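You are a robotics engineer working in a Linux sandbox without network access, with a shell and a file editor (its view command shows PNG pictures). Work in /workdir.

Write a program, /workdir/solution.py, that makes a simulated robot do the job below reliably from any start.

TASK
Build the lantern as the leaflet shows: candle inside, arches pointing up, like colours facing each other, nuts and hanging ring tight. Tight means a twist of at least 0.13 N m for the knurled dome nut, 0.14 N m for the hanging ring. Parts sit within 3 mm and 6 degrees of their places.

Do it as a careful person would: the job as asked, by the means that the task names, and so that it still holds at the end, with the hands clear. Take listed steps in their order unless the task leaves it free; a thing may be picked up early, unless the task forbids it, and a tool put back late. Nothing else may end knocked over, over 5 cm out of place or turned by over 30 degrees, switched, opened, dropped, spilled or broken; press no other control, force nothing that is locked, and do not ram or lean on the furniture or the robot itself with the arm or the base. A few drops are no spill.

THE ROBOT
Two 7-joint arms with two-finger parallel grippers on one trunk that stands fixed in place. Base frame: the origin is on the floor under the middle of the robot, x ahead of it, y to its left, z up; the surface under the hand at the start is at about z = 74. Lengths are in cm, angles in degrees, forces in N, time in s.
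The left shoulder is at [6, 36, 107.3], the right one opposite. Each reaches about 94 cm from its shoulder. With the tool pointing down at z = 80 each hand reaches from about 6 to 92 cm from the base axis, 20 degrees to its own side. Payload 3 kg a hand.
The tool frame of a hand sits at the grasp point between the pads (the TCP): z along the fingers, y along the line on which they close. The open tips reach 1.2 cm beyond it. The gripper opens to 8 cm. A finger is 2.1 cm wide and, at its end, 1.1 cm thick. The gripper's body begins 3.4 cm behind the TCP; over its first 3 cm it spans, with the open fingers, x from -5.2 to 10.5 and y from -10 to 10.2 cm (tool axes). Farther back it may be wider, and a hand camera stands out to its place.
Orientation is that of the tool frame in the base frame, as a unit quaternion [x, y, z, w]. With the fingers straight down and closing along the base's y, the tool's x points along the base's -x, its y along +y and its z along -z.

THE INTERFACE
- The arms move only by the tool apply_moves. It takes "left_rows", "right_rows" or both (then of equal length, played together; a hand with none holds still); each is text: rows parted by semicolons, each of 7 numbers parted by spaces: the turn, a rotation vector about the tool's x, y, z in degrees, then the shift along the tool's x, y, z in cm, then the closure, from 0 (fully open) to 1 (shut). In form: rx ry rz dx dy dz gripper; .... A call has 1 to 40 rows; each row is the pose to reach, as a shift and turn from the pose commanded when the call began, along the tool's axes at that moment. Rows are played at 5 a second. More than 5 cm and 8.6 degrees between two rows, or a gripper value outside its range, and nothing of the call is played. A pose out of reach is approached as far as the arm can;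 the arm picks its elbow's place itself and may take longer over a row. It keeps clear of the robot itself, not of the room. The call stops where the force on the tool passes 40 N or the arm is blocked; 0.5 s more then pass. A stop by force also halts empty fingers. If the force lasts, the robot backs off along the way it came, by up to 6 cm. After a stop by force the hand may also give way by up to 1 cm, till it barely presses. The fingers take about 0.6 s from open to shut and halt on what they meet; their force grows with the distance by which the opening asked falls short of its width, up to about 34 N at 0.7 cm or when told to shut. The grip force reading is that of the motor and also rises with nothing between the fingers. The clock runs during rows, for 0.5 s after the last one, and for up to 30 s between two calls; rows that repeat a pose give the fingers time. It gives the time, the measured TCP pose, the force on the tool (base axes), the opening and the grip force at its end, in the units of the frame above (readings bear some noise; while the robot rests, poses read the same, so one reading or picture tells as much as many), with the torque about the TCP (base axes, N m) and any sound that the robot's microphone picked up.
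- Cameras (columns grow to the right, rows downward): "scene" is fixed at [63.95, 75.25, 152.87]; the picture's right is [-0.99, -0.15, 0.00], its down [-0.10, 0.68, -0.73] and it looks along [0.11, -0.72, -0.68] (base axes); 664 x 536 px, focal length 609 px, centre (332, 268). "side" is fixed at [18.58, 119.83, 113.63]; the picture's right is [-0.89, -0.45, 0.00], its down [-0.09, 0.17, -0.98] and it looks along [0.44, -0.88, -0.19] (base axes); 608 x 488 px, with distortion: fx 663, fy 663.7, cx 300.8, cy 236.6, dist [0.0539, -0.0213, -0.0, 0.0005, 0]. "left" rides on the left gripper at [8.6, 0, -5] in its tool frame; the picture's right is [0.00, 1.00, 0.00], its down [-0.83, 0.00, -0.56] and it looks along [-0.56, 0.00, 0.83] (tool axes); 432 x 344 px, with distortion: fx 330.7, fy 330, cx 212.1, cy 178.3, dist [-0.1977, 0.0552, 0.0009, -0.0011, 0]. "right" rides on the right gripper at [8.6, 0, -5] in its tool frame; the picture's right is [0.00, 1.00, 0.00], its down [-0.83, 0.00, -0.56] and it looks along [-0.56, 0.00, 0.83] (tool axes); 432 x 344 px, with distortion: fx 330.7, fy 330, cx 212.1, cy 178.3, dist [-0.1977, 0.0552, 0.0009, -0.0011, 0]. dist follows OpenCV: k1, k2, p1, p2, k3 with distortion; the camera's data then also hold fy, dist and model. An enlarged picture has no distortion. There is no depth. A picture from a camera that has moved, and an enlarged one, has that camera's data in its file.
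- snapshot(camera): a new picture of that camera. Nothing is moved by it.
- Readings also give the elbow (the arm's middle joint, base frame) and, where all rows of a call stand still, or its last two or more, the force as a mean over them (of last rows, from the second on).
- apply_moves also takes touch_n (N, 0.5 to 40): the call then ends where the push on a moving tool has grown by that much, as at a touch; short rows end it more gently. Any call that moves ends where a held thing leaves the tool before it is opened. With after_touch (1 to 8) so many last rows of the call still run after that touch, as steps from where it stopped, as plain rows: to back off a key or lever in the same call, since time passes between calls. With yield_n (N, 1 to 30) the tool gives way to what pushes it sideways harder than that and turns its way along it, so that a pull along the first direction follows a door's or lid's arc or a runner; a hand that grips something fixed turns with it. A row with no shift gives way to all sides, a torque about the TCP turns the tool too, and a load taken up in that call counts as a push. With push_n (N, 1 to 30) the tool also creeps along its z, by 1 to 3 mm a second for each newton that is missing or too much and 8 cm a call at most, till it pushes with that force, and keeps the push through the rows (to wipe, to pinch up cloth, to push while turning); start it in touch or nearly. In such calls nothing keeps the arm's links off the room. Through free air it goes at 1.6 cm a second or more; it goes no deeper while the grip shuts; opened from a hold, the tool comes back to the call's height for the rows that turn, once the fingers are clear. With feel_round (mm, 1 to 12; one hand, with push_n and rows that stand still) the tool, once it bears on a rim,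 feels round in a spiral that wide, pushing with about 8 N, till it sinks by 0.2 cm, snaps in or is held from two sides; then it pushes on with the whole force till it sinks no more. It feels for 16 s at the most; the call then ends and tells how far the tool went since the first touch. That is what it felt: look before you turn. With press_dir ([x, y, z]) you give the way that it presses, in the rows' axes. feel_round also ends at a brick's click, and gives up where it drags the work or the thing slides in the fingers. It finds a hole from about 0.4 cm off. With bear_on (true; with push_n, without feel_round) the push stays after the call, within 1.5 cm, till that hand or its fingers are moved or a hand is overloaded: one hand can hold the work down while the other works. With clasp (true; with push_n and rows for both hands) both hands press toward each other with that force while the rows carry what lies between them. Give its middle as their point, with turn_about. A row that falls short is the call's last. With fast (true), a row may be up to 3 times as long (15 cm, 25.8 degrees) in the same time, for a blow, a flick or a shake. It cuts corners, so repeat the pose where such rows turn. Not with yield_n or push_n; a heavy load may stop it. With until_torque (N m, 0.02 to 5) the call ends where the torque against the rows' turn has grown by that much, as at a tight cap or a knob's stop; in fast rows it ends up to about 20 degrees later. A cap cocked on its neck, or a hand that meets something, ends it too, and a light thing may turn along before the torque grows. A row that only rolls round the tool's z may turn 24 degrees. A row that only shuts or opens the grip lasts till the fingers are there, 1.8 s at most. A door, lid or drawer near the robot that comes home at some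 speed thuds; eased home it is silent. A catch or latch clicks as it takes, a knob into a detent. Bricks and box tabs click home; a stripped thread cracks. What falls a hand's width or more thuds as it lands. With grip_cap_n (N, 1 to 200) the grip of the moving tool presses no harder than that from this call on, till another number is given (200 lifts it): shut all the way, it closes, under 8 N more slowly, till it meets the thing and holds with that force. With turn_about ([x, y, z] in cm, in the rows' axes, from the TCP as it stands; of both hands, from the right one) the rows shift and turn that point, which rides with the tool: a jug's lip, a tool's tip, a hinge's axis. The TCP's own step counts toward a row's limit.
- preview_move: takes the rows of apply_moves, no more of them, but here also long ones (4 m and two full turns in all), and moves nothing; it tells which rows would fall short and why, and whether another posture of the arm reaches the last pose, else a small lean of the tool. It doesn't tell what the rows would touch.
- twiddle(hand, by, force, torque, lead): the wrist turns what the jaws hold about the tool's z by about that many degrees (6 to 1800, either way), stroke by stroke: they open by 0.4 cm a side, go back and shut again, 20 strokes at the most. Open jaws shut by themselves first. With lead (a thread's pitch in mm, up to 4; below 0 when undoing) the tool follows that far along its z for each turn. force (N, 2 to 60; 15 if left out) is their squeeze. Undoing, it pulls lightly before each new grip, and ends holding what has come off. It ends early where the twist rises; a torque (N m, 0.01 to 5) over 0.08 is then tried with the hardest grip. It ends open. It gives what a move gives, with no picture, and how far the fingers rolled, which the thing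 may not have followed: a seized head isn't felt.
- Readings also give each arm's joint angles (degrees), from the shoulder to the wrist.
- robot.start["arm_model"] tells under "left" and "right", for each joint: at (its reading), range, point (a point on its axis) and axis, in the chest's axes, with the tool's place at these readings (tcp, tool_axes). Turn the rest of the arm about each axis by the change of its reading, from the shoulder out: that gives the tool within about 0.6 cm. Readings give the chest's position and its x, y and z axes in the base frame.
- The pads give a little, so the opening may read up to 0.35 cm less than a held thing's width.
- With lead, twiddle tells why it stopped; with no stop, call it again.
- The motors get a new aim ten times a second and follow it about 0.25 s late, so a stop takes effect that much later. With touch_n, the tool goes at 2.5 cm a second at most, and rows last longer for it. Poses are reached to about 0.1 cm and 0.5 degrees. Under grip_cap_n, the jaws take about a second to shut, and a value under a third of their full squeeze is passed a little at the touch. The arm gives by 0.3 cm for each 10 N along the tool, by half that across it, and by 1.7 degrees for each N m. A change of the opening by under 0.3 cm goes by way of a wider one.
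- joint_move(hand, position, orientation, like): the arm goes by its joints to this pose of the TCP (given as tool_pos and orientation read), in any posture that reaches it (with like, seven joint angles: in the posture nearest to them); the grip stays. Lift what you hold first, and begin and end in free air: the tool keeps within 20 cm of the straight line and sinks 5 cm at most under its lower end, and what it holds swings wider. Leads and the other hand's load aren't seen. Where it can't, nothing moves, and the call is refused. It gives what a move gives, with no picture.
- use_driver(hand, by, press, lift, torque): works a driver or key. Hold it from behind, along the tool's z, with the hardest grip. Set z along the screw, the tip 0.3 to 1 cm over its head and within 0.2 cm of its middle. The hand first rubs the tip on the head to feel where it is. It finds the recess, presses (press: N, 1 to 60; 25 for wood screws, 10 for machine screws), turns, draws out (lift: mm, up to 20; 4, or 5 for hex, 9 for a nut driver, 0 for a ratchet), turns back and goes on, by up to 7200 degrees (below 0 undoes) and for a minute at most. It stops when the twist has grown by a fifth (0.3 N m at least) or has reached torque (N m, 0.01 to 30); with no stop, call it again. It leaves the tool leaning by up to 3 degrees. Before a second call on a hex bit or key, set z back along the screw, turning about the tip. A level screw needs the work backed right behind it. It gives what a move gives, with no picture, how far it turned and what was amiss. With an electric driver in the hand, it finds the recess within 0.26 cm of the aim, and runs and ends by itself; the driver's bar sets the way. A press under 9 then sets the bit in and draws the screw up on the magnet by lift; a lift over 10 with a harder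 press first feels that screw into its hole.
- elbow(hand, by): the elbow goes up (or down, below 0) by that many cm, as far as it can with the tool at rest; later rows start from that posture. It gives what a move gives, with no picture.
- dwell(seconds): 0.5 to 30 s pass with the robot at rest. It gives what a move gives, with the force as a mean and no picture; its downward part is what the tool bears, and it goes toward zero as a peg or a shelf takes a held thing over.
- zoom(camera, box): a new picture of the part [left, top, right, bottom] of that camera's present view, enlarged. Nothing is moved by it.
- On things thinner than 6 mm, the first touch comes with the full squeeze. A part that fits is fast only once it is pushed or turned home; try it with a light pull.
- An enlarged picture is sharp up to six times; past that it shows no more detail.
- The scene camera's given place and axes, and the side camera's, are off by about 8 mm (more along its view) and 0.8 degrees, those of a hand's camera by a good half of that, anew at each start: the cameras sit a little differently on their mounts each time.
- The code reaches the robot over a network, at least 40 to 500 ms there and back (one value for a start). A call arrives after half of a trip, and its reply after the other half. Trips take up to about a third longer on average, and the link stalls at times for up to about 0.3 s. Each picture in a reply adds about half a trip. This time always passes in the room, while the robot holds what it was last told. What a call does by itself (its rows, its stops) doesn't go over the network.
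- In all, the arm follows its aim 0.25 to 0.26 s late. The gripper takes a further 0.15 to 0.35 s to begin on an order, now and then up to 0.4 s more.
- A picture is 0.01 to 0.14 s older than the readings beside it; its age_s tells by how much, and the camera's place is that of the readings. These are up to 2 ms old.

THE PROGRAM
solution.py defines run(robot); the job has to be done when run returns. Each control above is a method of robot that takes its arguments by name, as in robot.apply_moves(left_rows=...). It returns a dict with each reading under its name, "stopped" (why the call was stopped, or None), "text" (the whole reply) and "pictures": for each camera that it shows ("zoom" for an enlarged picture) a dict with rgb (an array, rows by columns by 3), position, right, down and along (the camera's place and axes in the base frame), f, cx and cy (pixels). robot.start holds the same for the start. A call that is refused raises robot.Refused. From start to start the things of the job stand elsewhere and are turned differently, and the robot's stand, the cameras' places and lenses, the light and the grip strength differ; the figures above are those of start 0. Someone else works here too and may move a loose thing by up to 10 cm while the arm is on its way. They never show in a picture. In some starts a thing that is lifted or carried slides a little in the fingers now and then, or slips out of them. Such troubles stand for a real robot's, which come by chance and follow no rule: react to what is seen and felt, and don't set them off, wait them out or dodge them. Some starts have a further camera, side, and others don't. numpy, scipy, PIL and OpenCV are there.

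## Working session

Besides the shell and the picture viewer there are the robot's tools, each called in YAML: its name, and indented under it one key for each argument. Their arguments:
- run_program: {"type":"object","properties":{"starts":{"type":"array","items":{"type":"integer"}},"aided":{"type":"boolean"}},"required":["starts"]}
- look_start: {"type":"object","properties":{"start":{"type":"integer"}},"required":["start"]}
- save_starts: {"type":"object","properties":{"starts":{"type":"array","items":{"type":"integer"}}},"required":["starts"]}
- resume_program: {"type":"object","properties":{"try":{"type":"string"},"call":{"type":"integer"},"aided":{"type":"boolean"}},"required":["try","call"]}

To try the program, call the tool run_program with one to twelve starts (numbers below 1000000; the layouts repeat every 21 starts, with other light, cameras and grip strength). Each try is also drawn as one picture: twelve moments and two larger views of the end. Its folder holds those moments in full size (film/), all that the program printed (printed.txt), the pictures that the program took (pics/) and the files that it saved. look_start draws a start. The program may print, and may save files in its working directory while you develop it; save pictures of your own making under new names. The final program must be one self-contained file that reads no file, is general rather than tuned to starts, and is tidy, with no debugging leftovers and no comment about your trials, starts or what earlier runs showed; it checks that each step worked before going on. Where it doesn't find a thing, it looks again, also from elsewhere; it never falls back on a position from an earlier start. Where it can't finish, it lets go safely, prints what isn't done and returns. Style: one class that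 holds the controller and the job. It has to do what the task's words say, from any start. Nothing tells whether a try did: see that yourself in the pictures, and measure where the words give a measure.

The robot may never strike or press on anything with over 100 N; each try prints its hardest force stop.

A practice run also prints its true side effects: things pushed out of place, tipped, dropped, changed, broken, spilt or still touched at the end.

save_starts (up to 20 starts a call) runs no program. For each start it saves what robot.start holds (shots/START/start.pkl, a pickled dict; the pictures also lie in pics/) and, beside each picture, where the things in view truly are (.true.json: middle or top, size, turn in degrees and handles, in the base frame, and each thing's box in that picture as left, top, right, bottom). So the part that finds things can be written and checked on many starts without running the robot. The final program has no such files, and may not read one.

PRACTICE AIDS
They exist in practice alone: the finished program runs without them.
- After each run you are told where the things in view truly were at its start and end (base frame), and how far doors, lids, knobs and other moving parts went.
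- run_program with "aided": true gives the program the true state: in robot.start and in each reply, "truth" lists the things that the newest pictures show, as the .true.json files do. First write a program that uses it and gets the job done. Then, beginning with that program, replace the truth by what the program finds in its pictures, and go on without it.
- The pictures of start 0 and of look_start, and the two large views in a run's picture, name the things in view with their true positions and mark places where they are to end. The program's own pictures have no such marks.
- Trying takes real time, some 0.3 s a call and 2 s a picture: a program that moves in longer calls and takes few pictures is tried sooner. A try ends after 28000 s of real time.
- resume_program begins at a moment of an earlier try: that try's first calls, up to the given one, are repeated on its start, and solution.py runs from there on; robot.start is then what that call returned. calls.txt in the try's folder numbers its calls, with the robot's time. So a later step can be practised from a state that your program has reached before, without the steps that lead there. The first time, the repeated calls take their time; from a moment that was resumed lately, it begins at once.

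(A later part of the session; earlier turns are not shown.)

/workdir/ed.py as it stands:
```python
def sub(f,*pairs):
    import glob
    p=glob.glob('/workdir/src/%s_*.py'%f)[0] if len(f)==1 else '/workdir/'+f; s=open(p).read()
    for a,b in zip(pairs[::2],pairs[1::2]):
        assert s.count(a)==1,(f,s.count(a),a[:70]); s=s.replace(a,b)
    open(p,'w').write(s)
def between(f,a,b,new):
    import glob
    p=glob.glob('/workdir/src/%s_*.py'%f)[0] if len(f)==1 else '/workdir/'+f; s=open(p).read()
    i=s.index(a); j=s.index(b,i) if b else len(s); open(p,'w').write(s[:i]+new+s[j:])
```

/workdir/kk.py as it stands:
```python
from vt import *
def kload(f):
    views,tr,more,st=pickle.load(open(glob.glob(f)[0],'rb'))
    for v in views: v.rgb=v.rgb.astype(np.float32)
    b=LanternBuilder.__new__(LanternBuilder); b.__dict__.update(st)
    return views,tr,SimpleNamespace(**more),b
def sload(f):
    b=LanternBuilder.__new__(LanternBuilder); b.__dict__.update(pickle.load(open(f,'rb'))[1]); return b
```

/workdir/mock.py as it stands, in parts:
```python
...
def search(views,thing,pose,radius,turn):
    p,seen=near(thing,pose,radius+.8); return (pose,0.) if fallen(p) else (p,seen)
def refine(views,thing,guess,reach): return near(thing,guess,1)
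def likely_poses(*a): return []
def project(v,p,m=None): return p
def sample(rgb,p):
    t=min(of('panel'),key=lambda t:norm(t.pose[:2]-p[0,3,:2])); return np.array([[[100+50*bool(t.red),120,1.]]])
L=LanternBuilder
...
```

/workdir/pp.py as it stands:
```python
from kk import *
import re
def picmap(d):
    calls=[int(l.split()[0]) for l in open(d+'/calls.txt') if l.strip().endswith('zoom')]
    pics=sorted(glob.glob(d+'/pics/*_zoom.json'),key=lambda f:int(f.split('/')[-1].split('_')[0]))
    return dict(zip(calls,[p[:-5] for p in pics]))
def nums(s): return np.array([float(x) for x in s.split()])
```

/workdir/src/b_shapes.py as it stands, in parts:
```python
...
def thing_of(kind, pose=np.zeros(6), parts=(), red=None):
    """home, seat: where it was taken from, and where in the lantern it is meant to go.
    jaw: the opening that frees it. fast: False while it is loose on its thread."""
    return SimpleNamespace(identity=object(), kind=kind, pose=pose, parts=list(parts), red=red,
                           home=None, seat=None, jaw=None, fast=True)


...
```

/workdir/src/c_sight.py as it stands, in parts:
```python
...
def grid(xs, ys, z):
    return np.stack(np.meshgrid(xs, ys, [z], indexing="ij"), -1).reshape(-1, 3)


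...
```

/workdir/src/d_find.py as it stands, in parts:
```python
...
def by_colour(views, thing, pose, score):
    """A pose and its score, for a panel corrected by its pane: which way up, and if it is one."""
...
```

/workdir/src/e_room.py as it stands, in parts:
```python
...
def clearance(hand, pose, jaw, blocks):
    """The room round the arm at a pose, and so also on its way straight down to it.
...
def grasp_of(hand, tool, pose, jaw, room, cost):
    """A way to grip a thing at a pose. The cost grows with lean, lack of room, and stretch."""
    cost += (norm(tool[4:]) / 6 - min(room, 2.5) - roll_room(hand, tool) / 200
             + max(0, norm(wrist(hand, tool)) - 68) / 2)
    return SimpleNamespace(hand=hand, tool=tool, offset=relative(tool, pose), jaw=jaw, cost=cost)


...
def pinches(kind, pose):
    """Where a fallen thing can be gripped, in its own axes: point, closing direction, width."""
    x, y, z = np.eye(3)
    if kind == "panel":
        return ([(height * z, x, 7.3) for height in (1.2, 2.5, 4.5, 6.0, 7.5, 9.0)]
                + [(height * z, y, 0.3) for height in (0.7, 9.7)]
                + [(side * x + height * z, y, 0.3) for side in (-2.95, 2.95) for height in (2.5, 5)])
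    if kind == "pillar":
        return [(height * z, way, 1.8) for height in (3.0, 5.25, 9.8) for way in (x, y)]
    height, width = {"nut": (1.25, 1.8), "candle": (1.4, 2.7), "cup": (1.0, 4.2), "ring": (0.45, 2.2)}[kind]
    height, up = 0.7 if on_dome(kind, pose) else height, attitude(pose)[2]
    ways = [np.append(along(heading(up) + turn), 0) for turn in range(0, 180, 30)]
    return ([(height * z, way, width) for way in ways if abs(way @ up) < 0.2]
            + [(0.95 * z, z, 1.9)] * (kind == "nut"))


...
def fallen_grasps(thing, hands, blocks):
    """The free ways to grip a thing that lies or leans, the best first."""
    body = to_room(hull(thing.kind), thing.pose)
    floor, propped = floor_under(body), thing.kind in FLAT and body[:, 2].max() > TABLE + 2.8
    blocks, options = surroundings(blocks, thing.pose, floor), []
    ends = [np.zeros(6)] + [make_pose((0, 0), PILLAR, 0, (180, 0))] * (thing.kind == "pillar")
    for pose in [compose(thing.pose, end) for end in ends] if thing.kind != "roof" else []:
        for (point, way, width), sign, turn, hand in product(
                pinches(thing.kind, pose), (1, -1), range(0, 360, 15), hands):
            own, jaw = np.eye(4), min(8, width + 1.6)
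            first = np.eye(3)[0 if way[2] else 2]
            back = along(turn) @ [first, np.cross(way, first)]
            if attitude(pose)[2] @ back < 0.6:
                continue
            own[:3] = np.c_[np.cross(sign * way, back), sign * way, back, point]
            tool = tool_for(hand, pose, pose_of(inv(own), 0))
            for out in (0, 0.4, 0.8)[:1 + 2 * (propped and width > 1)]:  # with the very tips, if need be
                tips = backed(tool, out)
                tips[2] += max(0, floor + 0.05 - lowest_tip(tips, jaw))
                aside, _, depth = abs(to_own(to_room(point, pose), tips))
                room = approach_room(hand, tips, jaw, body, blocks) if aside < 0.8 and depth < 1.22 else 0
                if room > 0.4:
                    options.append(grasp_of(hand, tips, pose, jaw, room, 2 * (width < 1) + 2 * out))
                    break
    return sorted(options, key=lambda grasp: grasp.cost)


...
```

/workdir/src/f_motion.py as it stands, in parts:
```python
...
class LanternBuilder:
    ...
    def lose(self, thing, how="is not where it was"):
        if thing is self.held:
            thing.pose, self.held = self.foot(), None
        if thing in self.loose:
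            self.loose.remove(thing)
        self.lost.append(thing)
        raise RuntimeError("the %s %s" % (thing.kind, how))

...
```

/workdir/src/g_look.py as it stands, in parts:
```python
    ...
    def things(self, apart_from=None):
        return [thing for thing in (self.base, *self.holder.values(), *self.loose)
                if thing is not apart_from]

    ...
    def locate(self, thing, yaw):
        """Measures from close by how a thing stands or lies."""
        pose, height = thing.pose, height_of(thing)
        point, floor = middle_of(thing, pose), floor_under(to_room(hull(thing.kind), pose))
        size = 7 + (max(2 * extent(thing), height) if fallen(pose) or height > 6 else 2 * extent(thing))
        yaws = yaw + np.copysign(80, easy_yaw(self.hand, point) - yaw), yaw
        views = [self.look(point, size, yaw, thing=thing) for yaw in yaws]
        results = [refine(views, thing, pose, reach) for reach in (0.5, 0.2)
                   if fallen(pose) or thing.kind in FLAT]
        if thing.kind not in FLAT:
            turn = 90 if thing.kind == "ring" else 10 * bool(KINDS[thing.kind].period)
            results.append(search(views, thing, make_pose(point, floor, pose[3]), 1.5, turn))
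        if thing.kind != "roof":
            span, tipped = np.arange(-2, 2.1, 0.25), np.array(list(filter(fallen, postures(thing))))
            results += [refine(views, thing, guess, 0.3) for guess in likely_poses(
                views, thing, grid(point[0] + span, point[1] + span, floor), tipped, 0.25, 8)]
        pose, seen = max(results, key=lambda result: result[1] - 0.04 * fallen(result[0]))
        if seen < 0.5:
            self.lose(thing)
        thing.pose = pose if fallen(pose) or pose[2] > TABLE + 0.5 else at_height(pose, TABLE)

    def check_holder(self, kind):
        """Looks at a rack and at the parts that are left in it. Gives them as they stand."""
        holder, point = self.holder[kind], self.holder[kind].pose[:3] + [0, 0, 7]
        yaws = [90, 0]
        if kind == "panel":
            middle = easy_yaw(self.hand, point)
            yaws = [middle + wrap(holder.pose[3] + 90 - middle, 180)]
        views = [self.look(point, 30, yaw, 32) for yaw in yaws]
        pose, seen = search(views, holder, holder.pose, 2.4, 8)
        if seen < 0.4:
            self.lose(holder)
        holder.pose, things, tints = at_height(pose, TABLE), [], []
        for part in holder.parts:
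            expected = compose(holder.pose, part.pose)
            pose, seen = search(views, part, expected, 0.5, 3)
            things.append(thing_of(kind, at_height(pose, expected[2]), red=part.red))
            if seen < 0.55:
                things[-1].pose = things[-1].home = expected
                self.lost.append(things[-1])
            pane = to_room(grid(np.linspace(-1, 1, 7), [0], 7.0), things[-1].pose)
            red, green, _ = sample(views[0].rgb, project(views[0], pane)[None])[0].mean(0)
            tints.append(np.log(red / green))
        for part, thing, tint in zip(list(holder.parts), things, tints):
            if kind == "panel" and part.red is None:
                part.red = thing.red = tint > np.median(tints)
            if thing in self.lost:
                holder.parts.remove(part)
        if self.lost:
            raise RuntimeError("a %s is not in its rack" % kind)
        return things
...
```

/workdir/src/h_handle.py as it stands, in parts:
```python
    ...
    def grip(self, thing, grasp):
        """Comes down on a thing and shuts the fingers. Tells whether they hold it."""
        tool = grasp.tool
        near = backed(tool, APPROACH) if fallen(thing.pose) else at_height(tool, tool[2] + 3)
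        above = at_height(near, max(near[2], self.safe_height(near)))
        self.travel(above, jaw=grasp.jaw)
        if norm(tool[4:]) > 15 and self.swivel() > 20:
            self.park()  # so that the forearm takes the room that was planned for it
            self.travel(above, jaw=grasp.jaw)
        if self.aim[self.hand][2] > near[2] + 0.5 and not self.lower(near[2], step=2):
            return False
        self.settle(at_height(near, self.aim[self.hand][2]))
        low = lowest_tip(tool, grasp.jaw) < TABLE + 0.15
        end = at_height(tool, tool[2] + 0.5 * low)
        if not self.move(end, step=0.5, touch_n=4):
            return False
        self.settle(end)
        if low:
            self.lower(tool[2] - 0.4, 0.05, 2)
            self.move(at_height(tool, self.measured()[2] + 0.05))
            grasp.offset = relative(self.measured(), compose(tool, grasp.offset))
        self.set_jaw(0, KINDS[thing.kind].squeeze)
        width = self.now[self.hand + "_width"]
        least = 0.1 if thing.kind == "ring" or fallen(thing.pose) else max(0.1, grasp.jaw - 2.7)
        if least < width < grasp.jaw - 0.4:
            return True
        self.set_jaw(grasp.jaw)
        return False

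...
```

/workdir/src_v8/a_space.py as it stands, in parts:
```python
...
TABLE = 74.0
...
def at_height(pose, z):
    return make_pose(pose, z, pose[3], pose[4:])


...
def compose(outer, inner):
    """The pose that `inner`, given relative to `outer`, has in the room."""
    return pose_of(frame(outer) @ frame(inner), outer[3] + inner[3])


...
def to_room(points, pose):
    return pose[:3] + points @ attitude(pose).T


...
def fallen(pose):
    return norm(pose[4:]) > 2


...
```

```bash
cd /workdir && grep -n "SLOTS\|PEGS" src/b_*.py | head; sed -n 1,140p src/b_*.py; cat t53.py
```

```text
8:PEGS = (-7.8, -2.6, 2.6, 7.8)
9:SLOTS = (-7.2, -2.4, 2.4, 7.2)
26:                            + [[x, 0, 0, 0, 0.25, 0, 3.5] for x in PEGS], 180, (2.0, 1.4)),
# ---------------------------------------------------------------- the things
# A thing has a kind, a pose and parts: things that sit on it, with poses relative to it.
# Its solids are rows of [x, y, half length, half width, rounding, bottom, top].
# Its outline is an array of [point, tangent] pairs on the edges that show from a given eye.

PLATE, PILLAR, ROD_TIP, STUD_TIP = 1.6, 10.5, 13.3, 17.1  # heights in the lantern
RODS = [np.array(xy) for xy in ((4.2, 4.2), (-4.2, 4.2), (-4.2, -4.2), (4.2, -4.2))]
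PEGS = (-7.8, -2.6, 2.6, 7.8)
SLOTS = (-7.2, -2.4, 2.4, 7.2)


def kind_of(solids, period=0, core=None, width=None, grip=None, squeeze=200, rests=(0,)):
    """period: the turn after which it looks the same, 0 if round. core: radius and height of a
    disc that it covers. width, grip, squeeze: across the fingers, their height on it, their force.
    rests: the leans at which it can rest on the table."""
    return SimpleNamespace(solids=np.array(solids, float), period=period, core=core,
                           width=width, grip=grip, squeeze=squeeze, rests=rests)


KINDS = {
    "base": kind_of([[0, 0, 5.76, 5.76, 0, 0, PLATE]]
                    + [[*rod, 0, 0, 0.22, 0, ROD_TIP] for rod in RODS], 90, (4.0, PLATE)),
    "roof": kind_of([[0, 0, 5.57, 5.57, 0, 0, 0.3]] + [[0, 0, 0, 0, radius, 0, top] for radius, top in (
        (2.9, 1.2), (2.6, 1.9), (2.1, 2.6), (1.2, 4.2), (0.25, 5.0))], 90, (4.0, 0.3), 2.4, 3.9),
    "pillar board": kind_of([[0, 0, 11.0, 3.05, 0, 0, 1.4]]
                            + [[x, 0, 0, 0, 0.25, 0, 3.5] for x in PEGS], 180, (2.0, 1.4)),
    "panel rack": kind_of([[0, 0, 4.35, 9.55, 0, 0, 0.8], [0, 0, 4.35, 8.3, 0, 0, 3.0]],
                          180, (3.0, 0.8)),
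    "cup": kind_of([[0, 0, 0, 0, 2.1, 0, 2.05]], 0, (1.2, 2.0), 4.2, 2.65, 14, (0, 83, 180)),
    "candle": kind_of([[0, 0, 0, 0, 1.35, 0, 5.0]], 0, (0.8, 5.0), 2.7, 5.0, 16, (0, 90)),
    "ring": kind_of([[0, 0, 0.7, 0, 1.08, 0, 4.6]], 180, (0.2, 1.2), 0.56, 3.5, 200, (0, 104)),
    "nut": kind_of([[0, 0, 0, 0, 0.9, 0, 2.0]], 0, (0.3, 1.2), 1.8, 1.45, 200, (0, 88, 137)),
    "pillar": kind_of([[0, 0, 0.9, 0.9, 0, 0, PILLAR]], 90, None, 1.8, 9.0, 200, (0, 90)),
    "panel": kind_of([[0, 0, 3.65, 0.15, 0, 0, 10.4]], 180, None, 0.3, 9.0, 200, (90,)),
    "rod": kind_of([[0, 0, 0, 0, 0.22, 0, ROD_TIP]], 0, None, 0.43, 11.3),
}


def thing_of(kind, pose=np.zeros(6), parts=(), red=None):
    """home, seat: where it was taken from, and where in the lantern it is meant to go.
    jaw: the opening that frees it. fast: False while it is loose on its thread."""
    return SimpleNamespace(identity=object(), kind=kind, pose=pose, parts=list(parts), red=red,
                           home=None, seat=None, jaw=None, fast=True)


def solids(thing):
    rows = [KINDS[thing.kind].solids]
    for part in thing.parts:
        own = solids(part) + [*part.pose[:2], 0, 0, 0, part.pose[2], part.pose[2]]
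        rows.append(own[:, [0, 1, 3, 2, 4, 5, 6]] if abs(wrap(part.pose[3], 180)) > 45 else own)
    return np.vstack(rows)


def extent(thing):
    first = KINDS[thing.kind].solids[0]
    return norm(first[2:4]) + first[4]


def height_of(thing):
    return solids(thing)[:, 6].max()


def middle_of(thing, pose):
    return backed(pose, height_of(thing) / 2)[:3]


def on_dome(kind, pose):
    return kind == "nut" and norm(pose[4:]) > 110


def astray(thing):
    """Whether a thing has fallen over, or is a nut that has come to stand on the roof."""
    return fallen(thing.pose) or thing.kind == "nut" and thing.pose[2] > TABLE + PILLAR


def on_seat(thing, pose, seat):
    """Whether a measured pose is that of a seat. The pillars hide where a panel ends."""
    error = relative(seat, pose)
    return norm(error[:3] * [0.3 if thing.kind == "panel" else 1, 1, 1]) < 0.3 and norm(error[4:]) < 4


def line(start, end, count):
    way = np.subtract(end, start)
    edges = np.empty((count, 2, 3))
    edges[:, 0] = start + way * (np.arange(count)[:, None] + 0.5) / count
    edges[:, 1] = way / norm(way)
    return edges


def arc(centre, radius, count, middle=0.0, half=180.0):
    c, s = along(middle + half * ((2 * np.arange(count) + 1) / count - 1))
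    return np.stack([centre + radius * np.c_[c, s, 0 * c], np.c_[-s, c, 0 * c]], 1)


def flanks(xy, radius, low, high, eye, count):
    """The two sides of an upright cylinder, unless it is seen from nearly straight above."""
    offset = eye[:2] - xy
    if norm(offset) < radius + 0.1 * (eye[2] - high):
        return np.zeros((0, 2, 3))
    half = np.degrees(np.arccos(min(1.0, radius / norm(offset))))
    feet = [xy + radius * along(heading(offset) + side * half) for side in (1, -1)]
    return np.vstack([line([*foot, low], [*foot, high], count) for foot in feet])


def rim(radius, z, eye, count, facing):
    """The end of a cylinder: all of it if it faces the eye, else its near side."""
    return arc([0, 0, z], radius, *((count,) if facing else (count // 2, heading(eye), 60)))


def dome(centre, radius, eye, count):
    """The outline of the upper part of a ball."""
    way = (eye - centre) / norm(eye - centre)
    side = np.append(along(heading(way) - 90), 0)
    c, s = along(np.linspace(20, 160, count))[:, :, None]
    up = np.cross(side, way)
    return np.stack([centre + radius * (c * side + s * up), c * up - s * side], 1)


def oblong(half_x, half_y, z, count, corner):
    x, y = half_x - corner, half_y - corner
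    return np.vstack([line([s * half_x, -y, z], [s * half_x, y, z], count) for s in (1, -1)]
                     + [line([-x, s * half_y, z], [x, s * half_y, z], count) for s in (1, -1)])


def placed(edges, pose):
    edges = edges @ attitude(pose).T
    edges[:, 0] += pose[:3]
    return edges


def fourfold(edges):
    return np.vstack([placed(edges, make_pose((0, 0), 0, 90 * k)) for k in range(4)])


PILLAR_TOP = fourfold(np.vstack(
    [line([0.9, 0.3 * s, PILLAR], [0.9, 0.8 * s, PILLAR], 4) for s in (1, -1)]
    + [line([0.55, 0.215 * s, PILLAR], [0.85, 0.215 * s, PILLAR], 2) for s in (1, -1)]
    + [line([0.495, -0.15, PILLAR], [0.495, 0.15, PILLAR], 2)]))
PILLAR_SIDES = fourfold(np.vstack(
    [line([0.9, y, 0.3], [0.9, y, PILLAR - 0.3], 12) for y in (0.9, 0.215, -0.215)]
from kk import *
import re,collections
F={}
for f in sorted(glob.glob('runs/*/state08.pkl')): F[int(re.search(r'start(\d+)',f)[1])%21]=f
def sample_pose(rng,left,s):
    for _ in range(999):
        case=rng.choice(['lean','lean','flat','end','valley']); d=rng.choice([-1,1])
        if case in('lean','valley'):
            yf=s+rng.uniform(-3,3) if case=='lean' else s+rng.choice([-1,1])*rng.uniform(1.2,3.6); zf=3.0 if case=='lean' else 0.8
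            if abs(yf)>8.2: continue
            nb=[y for y in left if (y-yf)*d>0]
            dist=min([abs(y-yf)-.3 for y in nb],default=99)
            if case=='lean':
                if dist>10.3 or dist<1: continue
                th=max(np.degrees(np.arcsin(dist/10.4)),0); 
                if 10.4*np.cos(np.radians(th))+zf>11.2: th=np.degrees(np.arctan2(dist,11.2-zf))
            else:
                rib=min([abs(y-d*1.1-yf) for y in SLOTS if (y-d*1.1-yf)*d>0],default=99)
                if rib>50: continue
                th=min(np.degrees(np.arctan2(rib,2.2)),np.degrees(np.arcsin(min(1,dist/10.4))))
                if th<8: continue
        elif case=='flat':
            yc=s+d*rng.uniform(3,7); yf=yc-d*5.2; zf=3.15; th=90
            if abs(yc)>8 or any(abs(y-yc)<5.4 for y in left): continue
        else:
            a=rng.uniform(18,50); e=np.sign(s); L=3/np.sin(np.radians(a))
            ylow=e*(8.3+3/np.tan(np.radians(a))); yhigh=ylow-e*10.4*np.cos(np.radians(a))
            if L<5.2 and 0 or any((y-yhigh)*e>-.2 for y in left): continue
            if rng.random()<.7: yf,zf,th,d=yhigh,10.4*np.sin(np.radians(a))+.15,90+a,e
            else: yf,zf,th,d=ylow,.15,90-a,-e
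        p=make_pose((0,yf),zf,0,(0,-d*th))
        return case,compose(make_pose((rng.normal(0,.7),0),0,rng.normal(0,3)),p)
C=collections.Counter(); t0=time.process_time(); bad=[]
for n in range(int(sys.argv[1]),21,int(sys.argv[2])):
  for k in range(int(sys.argv[3])):
    rng=np.random.default_rng([n,k]); b=sload(F[n]); b.spoilt=[]; rack=b.holder['panel']
    order=list(rng.permutation(4)); keep=order[1:1+rng.integers(0,4)]; s=SLOTS[order[0]]
    rack.parts=[thing_of('panel',make_pose((0,SLOTS[i]),.8)) for i in keep]
    case,p=sample_pose(rng,[SLOTS[i] for i in keep],s)
    t=thing_of('panel',compose(rack.pose,p)); b.loose.append(t)
    gs=fallen_grasps(t,SIDE,b.blocks(t))
    r='right' if any(rights('panel',g) for g in gs) else 'grip' if gs else 'slide' if next(b.slides(t),None) else 'none'
    C[case,r]+=1
    if r in('slide','none'): print(n,k,case,r,'left',[SLOTS[i] for i in keep],p,'rack',rack.pose[[0,1,3]],flush=True)
print(sorted(C.items()),time.process_time()-t0)
```

```bash
cd /workdir && cp -r src src_v9 && python3 - <<'EOF'
from ed import *
sub('g','''        pose, seen = max(results, key=lambda result: result[1] - 0.04 * fallen(result[0]))
        if seen < 0.5:
            self.lose(thing)
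        thing.pose = pose if fallen(pose) or pose[2] > TABLE + 0.5 else at_height(pose, TABLE)
''','''        pose, seen = max((by_colour(views, thing, *result) for result in results),
                         key=lambda result: result[1] - 0.04 * fallen(result[0]))
        if seen < 0.5:
            self.lose(thing)
        thing.pose = pose if fallen(pose) or pose[2] > TABLE + 0.5 else at_height(pose, TABLE)
        if thing.kind == "panel":
            self.check_colour(views, thing)

    def check_colour(self, views, panel):
        """Two panels that were lost at the same time may have been taken for each other."""
        evidence, red = pane(views, panel.pose)
        for other in self.loose:
            if evidence > 0.2 and other.kind == "panel" and other.red == red != panel.red:
                other.red, panel.red = panel.red, red
                raise RuntimeError("the panel has the other colour")
''',
'''        if seen < 0.4:
            self.lose(holder)
        holder.pose, things, tints = at_height(pose, TABLE), [], []
        for part in holder.parts:
            expected = compose(holder.pose, part.pose)
            pose, seen = search(views, part, expected, 0.5, 3)
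            things.append(thing_of(kind, at_height(pose, expected[2]), red=part.red))
            if seen < 0.55:
                things[-1].pose = things[-1].home = expected
                self.lost.append(things[-1])
            pane = to_room(grid(np.linspace(-1, 1, 7), [0], 7.0), things[-1].pose)
            red, green, _ = sample(views[0].rgb, project(views[0], pane)[None])[0].mean(0)
''','''        homes = [compose(at_height(pose, TABLE), part.pose) for part in holder.parts]
        results = [search(views, part, home, 0.7, 4) for part, home in zip(holder.parts, homes)]
        if seen < (0.3 if all(result[1] > 0.55 for result in results) else 0.4):
            self.lose(holder)
        holder.pose, things, tints = at_height(pose, TABLE), [], []
        for part, home, (pose, seen) in zip(holder.parts, homes, results):
            things.append(thing_of(kind, at_height(pose, home[2]), red=part.red))
            if seen < 0.55:
                things[-1].pose = things[-1].home = home
                self.lost.append(things[-1])
            marks = to_room(grid(np.linspace(-1, 1, 7), [0], 7.0), things[-1].pose)
            red, green, _ = sample(views[0].rgb, project(views[0], marks)[None])[0].mean(0)
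''')
sub('e','''                + [(height * z, y, 0.3) for height in (0.7, 9.7)]
                + [(side * x + height * z, y, 0.3) for side in (-2.95, 2.95) for height in (2.5, 5)])
''','''                + [(side * x + 9.7 * z, y, 0.3) for side in (0, -3.5, 3.5)] + [(0.7 * z, y, 0.3)]
                + [(side * x + height * z, y, 0.3) for side in (-2.95, 2.95) for height in (2.5, 5)])
''',
'''                if room > 0.4:
                    options.append(grasp_of(hand, tips, pose, jaw, room, 2 * (width < 1) + 2 * out))
''','''                if room > 0.4 and clearance(hand, tips, width, blocks) > 0:
                    cost = 2 * (width < 1) + 2 * out + 2 * (abs(point[0]) > 3)
                    options.append(grasp_of(hand, tips, pose, jaw, room, cost))
''')
sub('h','''        if least < width < grasp.jaw - 0.4:
''','''        if least < width < (0.45 if thing.kind == "panel" and grasp.jaw < 2 else grasp.jaw - 0.4):
''')
sub('mock.py','def likely_poses(*a): return []\n','def likely_poses(*a): return []\ndef pane(v,p): return 0,None\ndef by_colour(v,t,p,s): return p,s\n')
EOF
ls runs/035_start108 | head -20; head -30 runs/035_start108/calls.txt | cut -c1-250; ls runs/036_start17 | head -20; cat mk.py
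```

```text
calls.txt
film
film.png
pics
printed.txt
solution.py
1 2.7 s apply_moves
2 7.4 s apply_moves
3 9.8 s apply_moves
4 10.0 s zoom
5 13.6 s apply_moves
6 13.7 s zoom
7 17.2 s apply_moves
8 17.3 s zoom
9 20.9 s apply_moves
10 21.1 s zoom
11 24.6 s apply_moves
12 24.8 s zoom
13 29.5 s apply_moves
14 34.1 s apply_moves
15 36.5 s apply_moves
16 36.7 s zoom
17 39.9 s apply_moves
18 40.1 s zoom
19 43.7 s apply_moves
20 43.8 s zoom
21 47.4 s apply_moves
22 47.5 s zoom
23 51.1 s apply_moves
24 51.3 s zoom
25 66.8 s apply_moves
26 68.6 s joint_move
27 72.1 s apply_moves
28 72.2 s zoom
29 75.6 s apply_moves
30 75.7 s zoom
calls.txt
film
film.png
k0378_huntpanel.pkl
k0388_locpanel.pkl
k0392_locpanel.pkl
k0410_heldpanel.pkl
k0417_heldpanel.pkl
k0446_panelrack.pkl
k0466_huntpanel.pkl
k0470_locpanel.pkl
k0499_panelrack.pkl
k0505_huntpanelrack.pkl
k0512_huntpanelrack.pkl
k0519_huntpanelrack.pkl
k0526_huntpanelrack.pkl
k0533_huntpanelrack.pkl
k0539_panel.pkl
k0539_panelrack.pkl
k0545_huntpanel.pkl
"""mk.py [final] [stop=N] [from=RUNDIR:STEP] [test=file] [key=value]"""
import sys,glob,pickle
src=''.join(open(f).read() for f in sorted(glob.glob('src/*.py')))
if sys.argv[1:]==['final']: open('solution.py','w').write(src); sys.exit()
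cfg={}; extra=''
for a in sys.argv[1:]:
    k,v=a.split('=')
    if k=='from':
        d,s=v.split(':'); d=glob.glob('/workdir/runs/'+d+'*')[0]; cfg['state']='%s/state%02d.pkl'%(d,int(s)); cfg['step']=int(s); cfg['call']=pickle.load(open(cfg['state'],'rb'))[0]; print('resume',d.split('/')[-1],'call',cfg['call'])
    elif k=='test': extra=open(v).read()
    else: cfg[k]=eval(v)
open('solution.py','w').write(src+'\nCFG=%r\n'%cfg+open('dev_tail.py').read()+extra)
```

```bash
cd /workdir && cat dev_tail.py | head -120; grep -h "left.*w=\|width" runs/036_start17/printed.txt | head -5; sed -n 1,12p runs/036_start17/printed.txt | cut -c1-220; ls runs/036_start17 | tail -30
```

```text
# ================================================================ DEV
import pickle, time, traceback, os
np.set_printoptions(precision=2, suppress=True, linewidth=200)
LOG = open('log.txt', 'a')
G = SimpleNamespace(n=CFG.get('call', 0), t=0, depth=0, b=None, pics=0, truth=[], worst=0)
def log(*a):
    print('%4d %4.0f %s' % (G.n, G.t, ' ' * G.depth), *a, file=LOG, flush=True)
class Stop(Exception): pass
class Proxy:
    def __init__(s, r): s.r = r; s.start = r.start; s.Refused = r.Refused
    def __getattr__(s, name):
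        def call(**kw):
            if G.n > CFG.get('maxn', 2500) or G.t > CFG.get('maxt', 3000): raise Stop('call guard')
            o = getattr(s.r, name)(**kw); G.n += 1; G.t = o.get('time_s', G.t)
            if o.get('truth'): G.truth = o['truth']
            if name == 'apply_moves':
                q = o[G.b.hand + '_joint angles']
                if abs(q[0]) > 70: log('joints', G.b.hand, q, o[G.b.hand + '_tool_pos'])
                h = G.b.hand
                extra = [l for l in o['text'].split('\n') if not l.startswith(('left_', 'right_', 'chest', 'time_s', 'left joints', 'right joints'))]
                if extra or CFG.get('all'):
                    log('.', h[0], np.array(o[h + '_tool_pos']), 'F', o[h + '_ft_force'], 'T', o[h + '_wrist_torque'][2], 'w', o[h + '_width'], {k: v for k, v in kw.items() if 'rows' not in k and k != 'press_dir'}, *[e[:150] for e in extra])
            return o
        return call
def short(a):
    if isinstance(a, SimpleNamespace): return getattr(a, 'kind', 'view')
    if isinstance(a, np.ndarray): return str(a) if a.size <= 7 else 'arr'
    if isinstance(a, (list, tuple)): return '[%s]' % ' '.join(short(x) for x in a[:4])
    if isinstance(a, dict): return 'both'
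    if callable(a): return 'fn'
    return '%.2f' % a if isinstance(a, float) else str(a)
def wrapm(name, after=None, show=True):
    f = getattr(LanternBuilder, name)
    def g(self, *a, **k):
        if show: log(name, self.hand[0], *[short(x) for x in a])
        G.depth += 1
        try: r = f(self, *a, **k)
        except RuntimeError as e:
            if not getattr(e, 'said', 0): log('!!', name, e); e.said = 1
            raise
        finally: G.depth -= 1
        if after: after(self, r, *a)
        return r
    setattr(LanternBuilder, name, g)
NAMES = dict(base='lantern base', roof='roof', cup='cup', candle='candle', ring='ring', nut='nut', pillar='grooved', panel='glazed')
def truth_near(kind, point):
    c = [t for t in G.truth if NAMES.get(kind, '??') in t['name'] and (kind != 'candle' or 'cup' not in t['name'])]
    return min(c, key=lambda t: norm(np.array(t['centre']) - point[:3])) if c else None
def true_of(thing, pose):
    mid = middle_of(thing, pose); t = truth_near(thing.kind, mid)
    if not t: return ''
    return 'true d=%s z=%s dyaw=%.0f tilt=%s' % (np.array(t['centre'][:2]) - mid[:2], t['foot_top_z'][0], wrap(t['yaw'] - pose[3], KINDS[thing.kind].period or 360), t.get('tilt'))
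def overlay(views, thing, pose, tag):
    ims = []
    for v in views:
        im = v.rgb[:, :, ::-1].astype(np.uint8).copy()
        for p in project(v, placed(seen_outline(v, thing, pose), pose)[:, 0]):
            if abs(p).max() < 1e4: cv2.circle(im, (int(round(p[0])), int(round(p[1]))), 0, (255, 0, 255), -1)
        ims.append(cv2.resize(im, (int(im.shape[1] * 440 / im.shape[0]), 440)) if im.shape[0] != 440 else im)
    cv2.imwrite('o%04d_%s.jpg' % (G.n, tag.replace(' ', '')), np.hstack(ims))
def keep(views, tag, **more):
    pickle.dump(([SimpleNamespace(**dict(vars(v), fields={}, rgb=v.rgb.astype(np.uint8))) for v in views], G.truth, more,
                 {k: v for k, v in G.b.__dict__.items() if k not in ('robot', 'now', 'troubles')}), open('k%04d_%s.pkl' % (G.n, tag), 'wb'))
_search, _fit = search, fit
def search(views, thing, pose, radius, turn):
    r = _search(views, thing, pose, radius, turn)
    if len(views) > 1 or thing.kind != 'base' or radius < .5:
        log('~', thing.kind, r[0][:4], 'moved', (r[0] - pose)[[0, 1, 3]], 'seen %.2f' % r[1], true_of(thing, r[0]))
        if r[1] < CFG.get('draw', 0.62) or (thing.kind in ('nut', 'ring', 'roof') and r[0][2] > 80):
            overlay(views, thing, r[0], thing.kind)
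            if r[0][2] > 80 or r[1] < .5: keep(views, thing.kind.replace(' ', ''), thing=thing, pose=r[0])
    return r
def fit(views, thing, guess, spread, reach=0.25, landmarks=()):
    r = _fit(views, thing, guess, spread, reach, landmarks)
    if landmarks: log('~ mount', r[2], 'seen %.2f' % r[1])
    elif G.b.held is thing: G.heldfits.append((r, views))
    return r
G.heldfits = []
def after_inspect(b, r, *a):
    (pose, seen, _), views = max(G.heldfits, key=lambda x: x[0][1] + 0.05 * x[0][0][2]); G.heldfits = []
    log('~ held', b.held.kind, b.held.pose, 'moved', pose[[0, 1, 2, 4, 5]], 'seen %.2f' % seen, true_of(b.held, b.foot()))
    if seen < CFG.get('draw', 0.62) or a: overlay(views, b.held, pose, 'held' + b.held.kind); keep(views, 'held' + b.held.kind, thing=b.held, pose=pose)
def after_show(b, r):
    (pose, seen, _), views = max(G.heldfits, key=lambda x: x[0][1]); G.heldfits = []
    log('~ shown', b.held.kind, b.held.pose, 'seen %.2f' % seen, true_of(b.held, b.foot())); overlay(views, b.held, pose, 'shown'); keep(views, 'shown', thing=b.held, pose=pose)
def after_recognise(b, r, views, thing, point):
    r, seen = r
    log('~ recognised', thing.kind, r, 'seen %.2f' % seen, '' if r is None else true_of(thing, r), truth_near(thing.kind, point))
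    keep(views, 'hunt' + thing.kind.replace(' ', ''), thing=thing, point=point, pose=r)
    if r is not None: overlay(views, thing, r, 'hunt' + thing.kind)
def after_locate(b, thing):
    log(' located', thing.kind, thing.pose, true_of(thing, thing.pose))
    if fallen(thing.pose): overlay(G.views[-2:], thing, thing.pose, 'loc' + thing.kind); keep(G.views[-2:], 'loc' + thing.kind, thing=thing, pose=thing.pose)
G.views = []
def after_look(b, r, *a): G.views = G.views[-2:] + [r]
wrapm('look', after_look, False)
def after_turn(b, r, axis, *legs):
    t = truth_near('nut' if len(b.fitted('ring')) == 0 else 'ring', b.measured()) or {}
    base = truth_near('base', b.base.pose) or {}
    log(' turn', r, b.measured()[:4], 'w', b.now[b.hand + '_width'], b.now[b.hand + '_finger_force'], 'F', b.now[b.hand + '_ft_force'], 'T', b.now[b.hand + '_wrist_torque'][2], '|', t.get('centre'), t.get('yaw'), t.get('foot_top_z'), '|', base.get('centre'), base.get('yaw'))
for m in 'fit_inside make_handy fit_pillar fit_panel fit_roof fit_nut fit_ring relocate pull_base hunt feel_way_in set_aside hand_over slide shift_lantern haul show_held'.split(): wrapm(m)
wrapm('grip', lambda b, r, thing, g: log(' gripped', r, b.measured(), 'w', b.now[b.hand + '_width'], b.now[b.hand + '_finger_force'], 'offset', g.offset))
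wrapm('hover', lambda b, r, target, *a: log(' hover tool', r, 'foot miss', (b.foot() - target)[:3], b.foot()[4:]), False)
wrapm('let_go', lambda b, r: log(' let go', r.kind, r.pose), False)
wrapm('survey', lambda b, r, v: log(' missing', [t.kind for t in b.lost], 'base', b.base.pose[[0, 1, 3]], *['%s%s' % (t.kind, t.pose[:2]) for t in b.loose]), False)
wrapm('check_holder', lambda b, r, kind: log(' holder', [bool(p.red) for p in r]), False)
wrapm('locate', lambda b, r, thing, yaw: after_locate(b, thing), False)
wrapm('inspect_held', after_inspect, False); wrapm('show_held', after_show, False)
wrapm('recognise', after_recognise, False)
wrapm('turn', after_turn, False)
_pull = LanternBuilder.withstands_pull
wrapm('load', lambda b, r: log(' load %.2f' % r, b.measured()), False)
def pull(self, w):
    pose = self.aim[self.hand]; r = _pull(self, w); log(' PULL', self.held.kind, r)
    if CFG.get('nopull') and not r: self.move(pose, step=.1, touch_n=4); return True
    return r
LanternBuilder.withstands_pull = pull
for m in 'confirm slide_in start_thread pick measure_lantern travel rise fetch take calibrate recover begin'.split(): wrapm(m, None, False)
Trouble: the panel was dropped for a test.
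Trouble: the panel was dropped for a test.
Trouble: the panel rack is not where it was.
Trouble: a panel is not in its rack.
Trouble: the panel cannot be brought within easy reach.
Trouble: the panel is not where it was.
Trouble: the panel was dropped for a test.
Trouble: the panel is not where it was.
stage end t=2364 calls 778
o0587_huntpanel.jpg
o0594_huntpanel.jpg
o0601_huntpanel.jpg
o0605_locpanel.jpg
o0644_huntpanel.jpg
o0651_huntpanel.jpg
o0660_huntpanel.jpg
o0667_huntpanel.jpg
o0674_huntpanel.jpg
o0687_huntpanel.jpg
o0713_huntpanel.jpg
o0729_huntpanel.jpg
o0734_locpanel.jpg
o0752_heldpanel.jpg
o0759_heldpanel.jpg
pics
printed.txt
solution.py
state01.pkl
state02.pkl
state03.pkl
state04.pkl
state05.pkl
state06.pkl
state07.pkl
state08.pkl
state09.pkl
state10.pkl
state11.pkl
state12.pkl
```

```bash
cd /workdir && export OMP_NUM_THREADS=1 && (timeout 400 python3 mock.py 3 0.3 1 > m1.txt 2>&1 & timeout 400 python3 mock.py 8 0.3 2 > m2.txt 2>&1; wait; tail -n 12 m1.txt m2.txt)
```

```text
==> m1.txt <==
   DROP cup [ 59.64   1.39  75.82 359.21  -1.14 -82.99]
Trouble: the cup slipped out of the fingers.
   DROP cup [ 60.89  13.2   75.82 185.75  -8.32  82.58]
Trouble: the cup slipped out of the fingers.
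   DROP cup [ 60.55   9.82  75.82 298.89 -72.67 -40.1 ]
Trouble: the cup slipped out of the fingers.
   DROP cup [ 58.77   6.14  75.82 180.5   -0.73  83.  ]
Trouble: the cup slipped out of the fingers.
The lantern is built.
start 3 robot s 1988 calls 769 cpu 82 in place 16 of 16 [67.46 -1.11 58.39]

==> m2.txt <==
   DROP nut [74.33 -2.71 74.86 95.1  87.65  7.83]
Trouble: the nut slipped out of the fingers.
   DROP nut [  68.44  -19.1    75.61  369.88   23.51 -134.97]
Trouble: the nut slipped out of the fingers.
   DROP nut [  67.77  -18.8    75.61  346.09  -32.94 -132.98]
Trouble: the nut slipped out of the fingers.
   DROP nut [ 70.82  10.96  75.61 161.11  44.36 129.62]
Trouble: the nut slipped out of the fingers.
The lantern is built.
start 8 robot s 2352 calls 904 cpu 147 in place 16 of 16 [65.67  2.05 68.86]
```

```bash
cd /workdir && grep -h "gripped True" runs/03[0-6]*/log.txt | awk '{for(i=1;i<=NF;i++) if($i=="w") print $(i+1)}' | awk '$1<1' | sort -n | uniq -c; sed -n 120,200p dev_tail.py; cat x_pull*.py; grep -h "load\|PULL" runs/037*/log.txt | head; ls runs/037*; grep -h "mean force" -r runs/03*/log.txt | head -3
```

```text
      2 0.22
      7 0.23
     16 0.24
     11 0.25
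     17 0.26
      7 0.27
      6 0.28
      1 0.29
      2 0.42
      3 0.43
      8 0.44
      9 0.45
      2 0.46
      3 0.47
      1 0.48
      1 0.49
      3 0.5
      6 0.51
      4 0.52
      3 0.53
      5 0.54
      2 0.55
for m in 'confirm slide_in start_thread pick measure_lantern travel rise fetch take calibrate recover begin'.split(): wrapm(m, None, False)
_play = LanternBuilder.play
G.count = {}; G.armed = G.radius = None; G.last = None
def play(self, steps, **o):
    t = self.held
    if t is not None and t is not G.last and 'chaos' in CFG:
        G.last = t; n = G.count[t.kind] = G.count.get(t.kind, 0) + 1; G.armed = G.plan.get((t.kind, n))
        late = G.count[t.kind, 'l'] = G.count.get((t.kind, 'l'), 0) + (t.kind not in ('nut', 'ring') or bool(self.fitted('roof')))
        G.radius = G.plan.get((t.kind, 'r', late))
        if (t.kind, 'x', n) in G.plan: t.pose = t.pose + [G.plan[t.kind, 'x', n], 0, 0, 0, 0, 0]; log('CHAOS offset', t.pose)
    if t is None: G.last = G.armed = G.radius = None
    if t is not None and G.radius and not o:
        near = [k for k, (p, _) in enumerate(steps) if norm(p[:2] - self.base.pose[:2]) < G.radius]
        if near:
            k = near[0]; G.radius = None
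            _play(self, steps[:k + 1] + [(steps[k][0], t.jaw)] * 4)
            log('CHAOS drop', t.kind, self.foot()); self.lose(t, 'was dropped for a test')
    if G.armed is not None and not o:
        if G.armed < len(steps):
            k = G.armed; G.armed = None; rest = steps[k:k + 2]
            _play(self, steps[:k] + [(p, t.jaw) for p, _ in rest + rest[-1:] * 3])
            log('CHAOS drop', t.kind, self.foot()); self.lose(t, 'was dropped for a test')
        G.armed -= len(steps)
    return _play(self, steps, **o)
LanternBuilder.play = play
_insist = LanternBuilder.insist
def insist(self, step, *a):
    if G.step >= CFG.get('stop', 99): raise Stop('stage end')
    t0 = time.process_time()
    r = _insist(self, step, *a); G.step += 1
    log('== step %d done' % G.step, r, 'cpu %.0f' % (time.process_time() - t0))
    pickle.dump((G.n, {k: v for k, v in self.__dict__.items() if k not in ('robot', 'now', 'troubles')}), open('state%02d.pkl' % G.step, 'wb'))
    return r
LanternBuilder.insist = insist
_steps = LanternBuilder.steps
LanternBuilder.steps = lambda self: _steps(self)[CFG.get('step', 0):]
def run(robot):
    G.b = b = LanternBuilder(Proxy(robot)); G.step = CFG.get('step', 0)
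    if 'state' in CFG: b.__dict__.update(pickle.load(open(CFG['state'], 'rb'))[1])
    if 'chaos' in CFG:
        base = [t for t in robot.start['truth'] if 'base' in t['name']][0]['centre']
        G.plan = CFG['chaos'][min(CFG['chaos'], key=lambda k: norm(np.array(k) - base[:2]))]
    try:
        if 'test' in globals(): test(b)
        else: b.build()
    except Stop as e: print(e, 't=%.0f' % G.t, 'calls', G.n)
    except Exception: log(traceback.format_exc()); print(traceback.format_exc()[-600:])

_run = run
def run(robot):
    if robot.start['time_s'] < 1000: return _run(robot)
    G.b = b = LanternBuilder(Proxy(robot)); G.step = 0; CFG['all'] = 1; CFG['maxt'] = 9999; del CFG['chaos']
    b.hand = [h for h in SIDE if robot.start[h + '_width'] < 1][0]; b.jaw[b.hand] = 0
    top = b.aim[b.hand][2] - 0.5
    w = b.load(); b.lower(top - 0.75, 0.05, 2.5); print('top', top, 'at', b.measured(), 'own', w)
    b.feel_way_in()
    b.move(b.aim[b.hand] - [0, 0, 0, 140, 0, 0], touch_n=8)
    print('after turn', b.load(), b.measured())
    pose = b.aim[b.hand]
    print('old test free', b.move(at_height(pose, pose[2] + 0.5), step=0.05, touch_n=2.5), b.load())
    b.move(pose, step=0.1); print('back', b.load())
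    for up in (0.1, 0.2, 0.3, 0.5, 0.9):
        b.move(at_height(pose, pose[2] + up), step=0.1); print(up, b.load(), b.measured()[2])
    b.move(pose, step=0.1)
    print('new test holds', _pull(b, w), b.load())
   1 2082   load 0.13 [63.73 -0.34 90.68 84.81 -0.03  1.22]
   5 2114   load -0.02 [ 63.77   0.15  87.01 -54.77   0.17   1.07]
   7 2119   load 0.14 [ 63.84   0.01  87.68 -54.77   0.17   1.07]
   9 2123   load 0.02 [ 63.87   0.08  87.14 -54.77   0.17   1.07]
  11 2127   load 0.07 [ 63.87   0.08  87.14 -54.77   0.17   1.07]
  13 2130   load 0.03 [ 63.81   0.    87.34 -54.77   0.17   1.07]
  15 2134   load -0.12 [ 63.9    0.04  87.43 -54.77   0.17   1.07]
  17 2138   load -0.03 [ 63.89   0.05  87.56 -54.77   0.17   1.07]
  19 2142   load -0.06 [ 63.85   0.02  87.97 -54.77   0.17   1.07]
  22 2152   load -0.08 [ 63.73   0.08  87.95 -54.77   0.17   1.07]
calls.txt
film
film.png
log.txt
printed.txt
solution.py
```

```bash
cd /workdir && python3 - <<'EOF'
from ed import *
sub('h','(0.45 if thing.kind == "panel"','(0.42 if thing.kind == "panel"')
EOF
python3 mk.py final && awk 'length>112{print FILENAME": "FNR": "length}' solution.py; python3 -m pyflakes solution.py 2>&1 | head; python3 -c "
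import ast,re
s=open('solution.py').read(); t=ast.parse(s)
names=[n.name for n in ast.walk(t) if isinstance(n,ast.FunctionDef)]
print([n for n in names if len(re.findall(r'\b'+n+r'\b',s))<2])"; rm -rf src_v9; cp -r src src_v9; cp solution.py final_b.py; cat off.py
```

```text
python3.13: No module named pyflakes
['__init__']
from pp import *
import os
def view_of(pm,c,mount):
    v=load(pm[c],mount); A=v.axes@CAMERA_AXES.T
    M=np.eye(4); M[:3,:3]=A@DOWN; M[:3,3]=v.eye-A@CAMERA
    v.tool=pose_of(M,0); return v
class R:
    Refused=KeyError
    start={h+k:v for h in SIDE for k,v in (('_tool_pos',[60,0,100]),('_orientation',[0,1,0,0]),('_joint angles',[0]*7))}
def builder(d):
    d=glob.glob('runs/'+d+'*')[0]; pm=picmap(d); f='v/off_%s.pkl'%os.path.basename(d)
    b=LanternBuilder(R)
    if os.path.exists(f):
        b.__dict__.update(pickle.load(open(f,'rb'))); return b,pm
    calls=sorted(pm); over=[]
    for hand,cs in (('left',calls[:5]),('right',calls[5:10])):
        b.hand=hand; vs=[view_of(pm,c,b.mount[hand]) for c in cs]; it=iter(vs[1:])
        b.look=lambda *a,**k: next(it); b.calibrate(vs[0]); over.append(vs[0]); print(hand,b.mount[hand])
    del b.look
    b.survey(over)
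    pickle.dump({k:v for k,v in b.__dict__.items() if k not in ('robot','troubles')},open(f,'wb'))
    return b,pm
```

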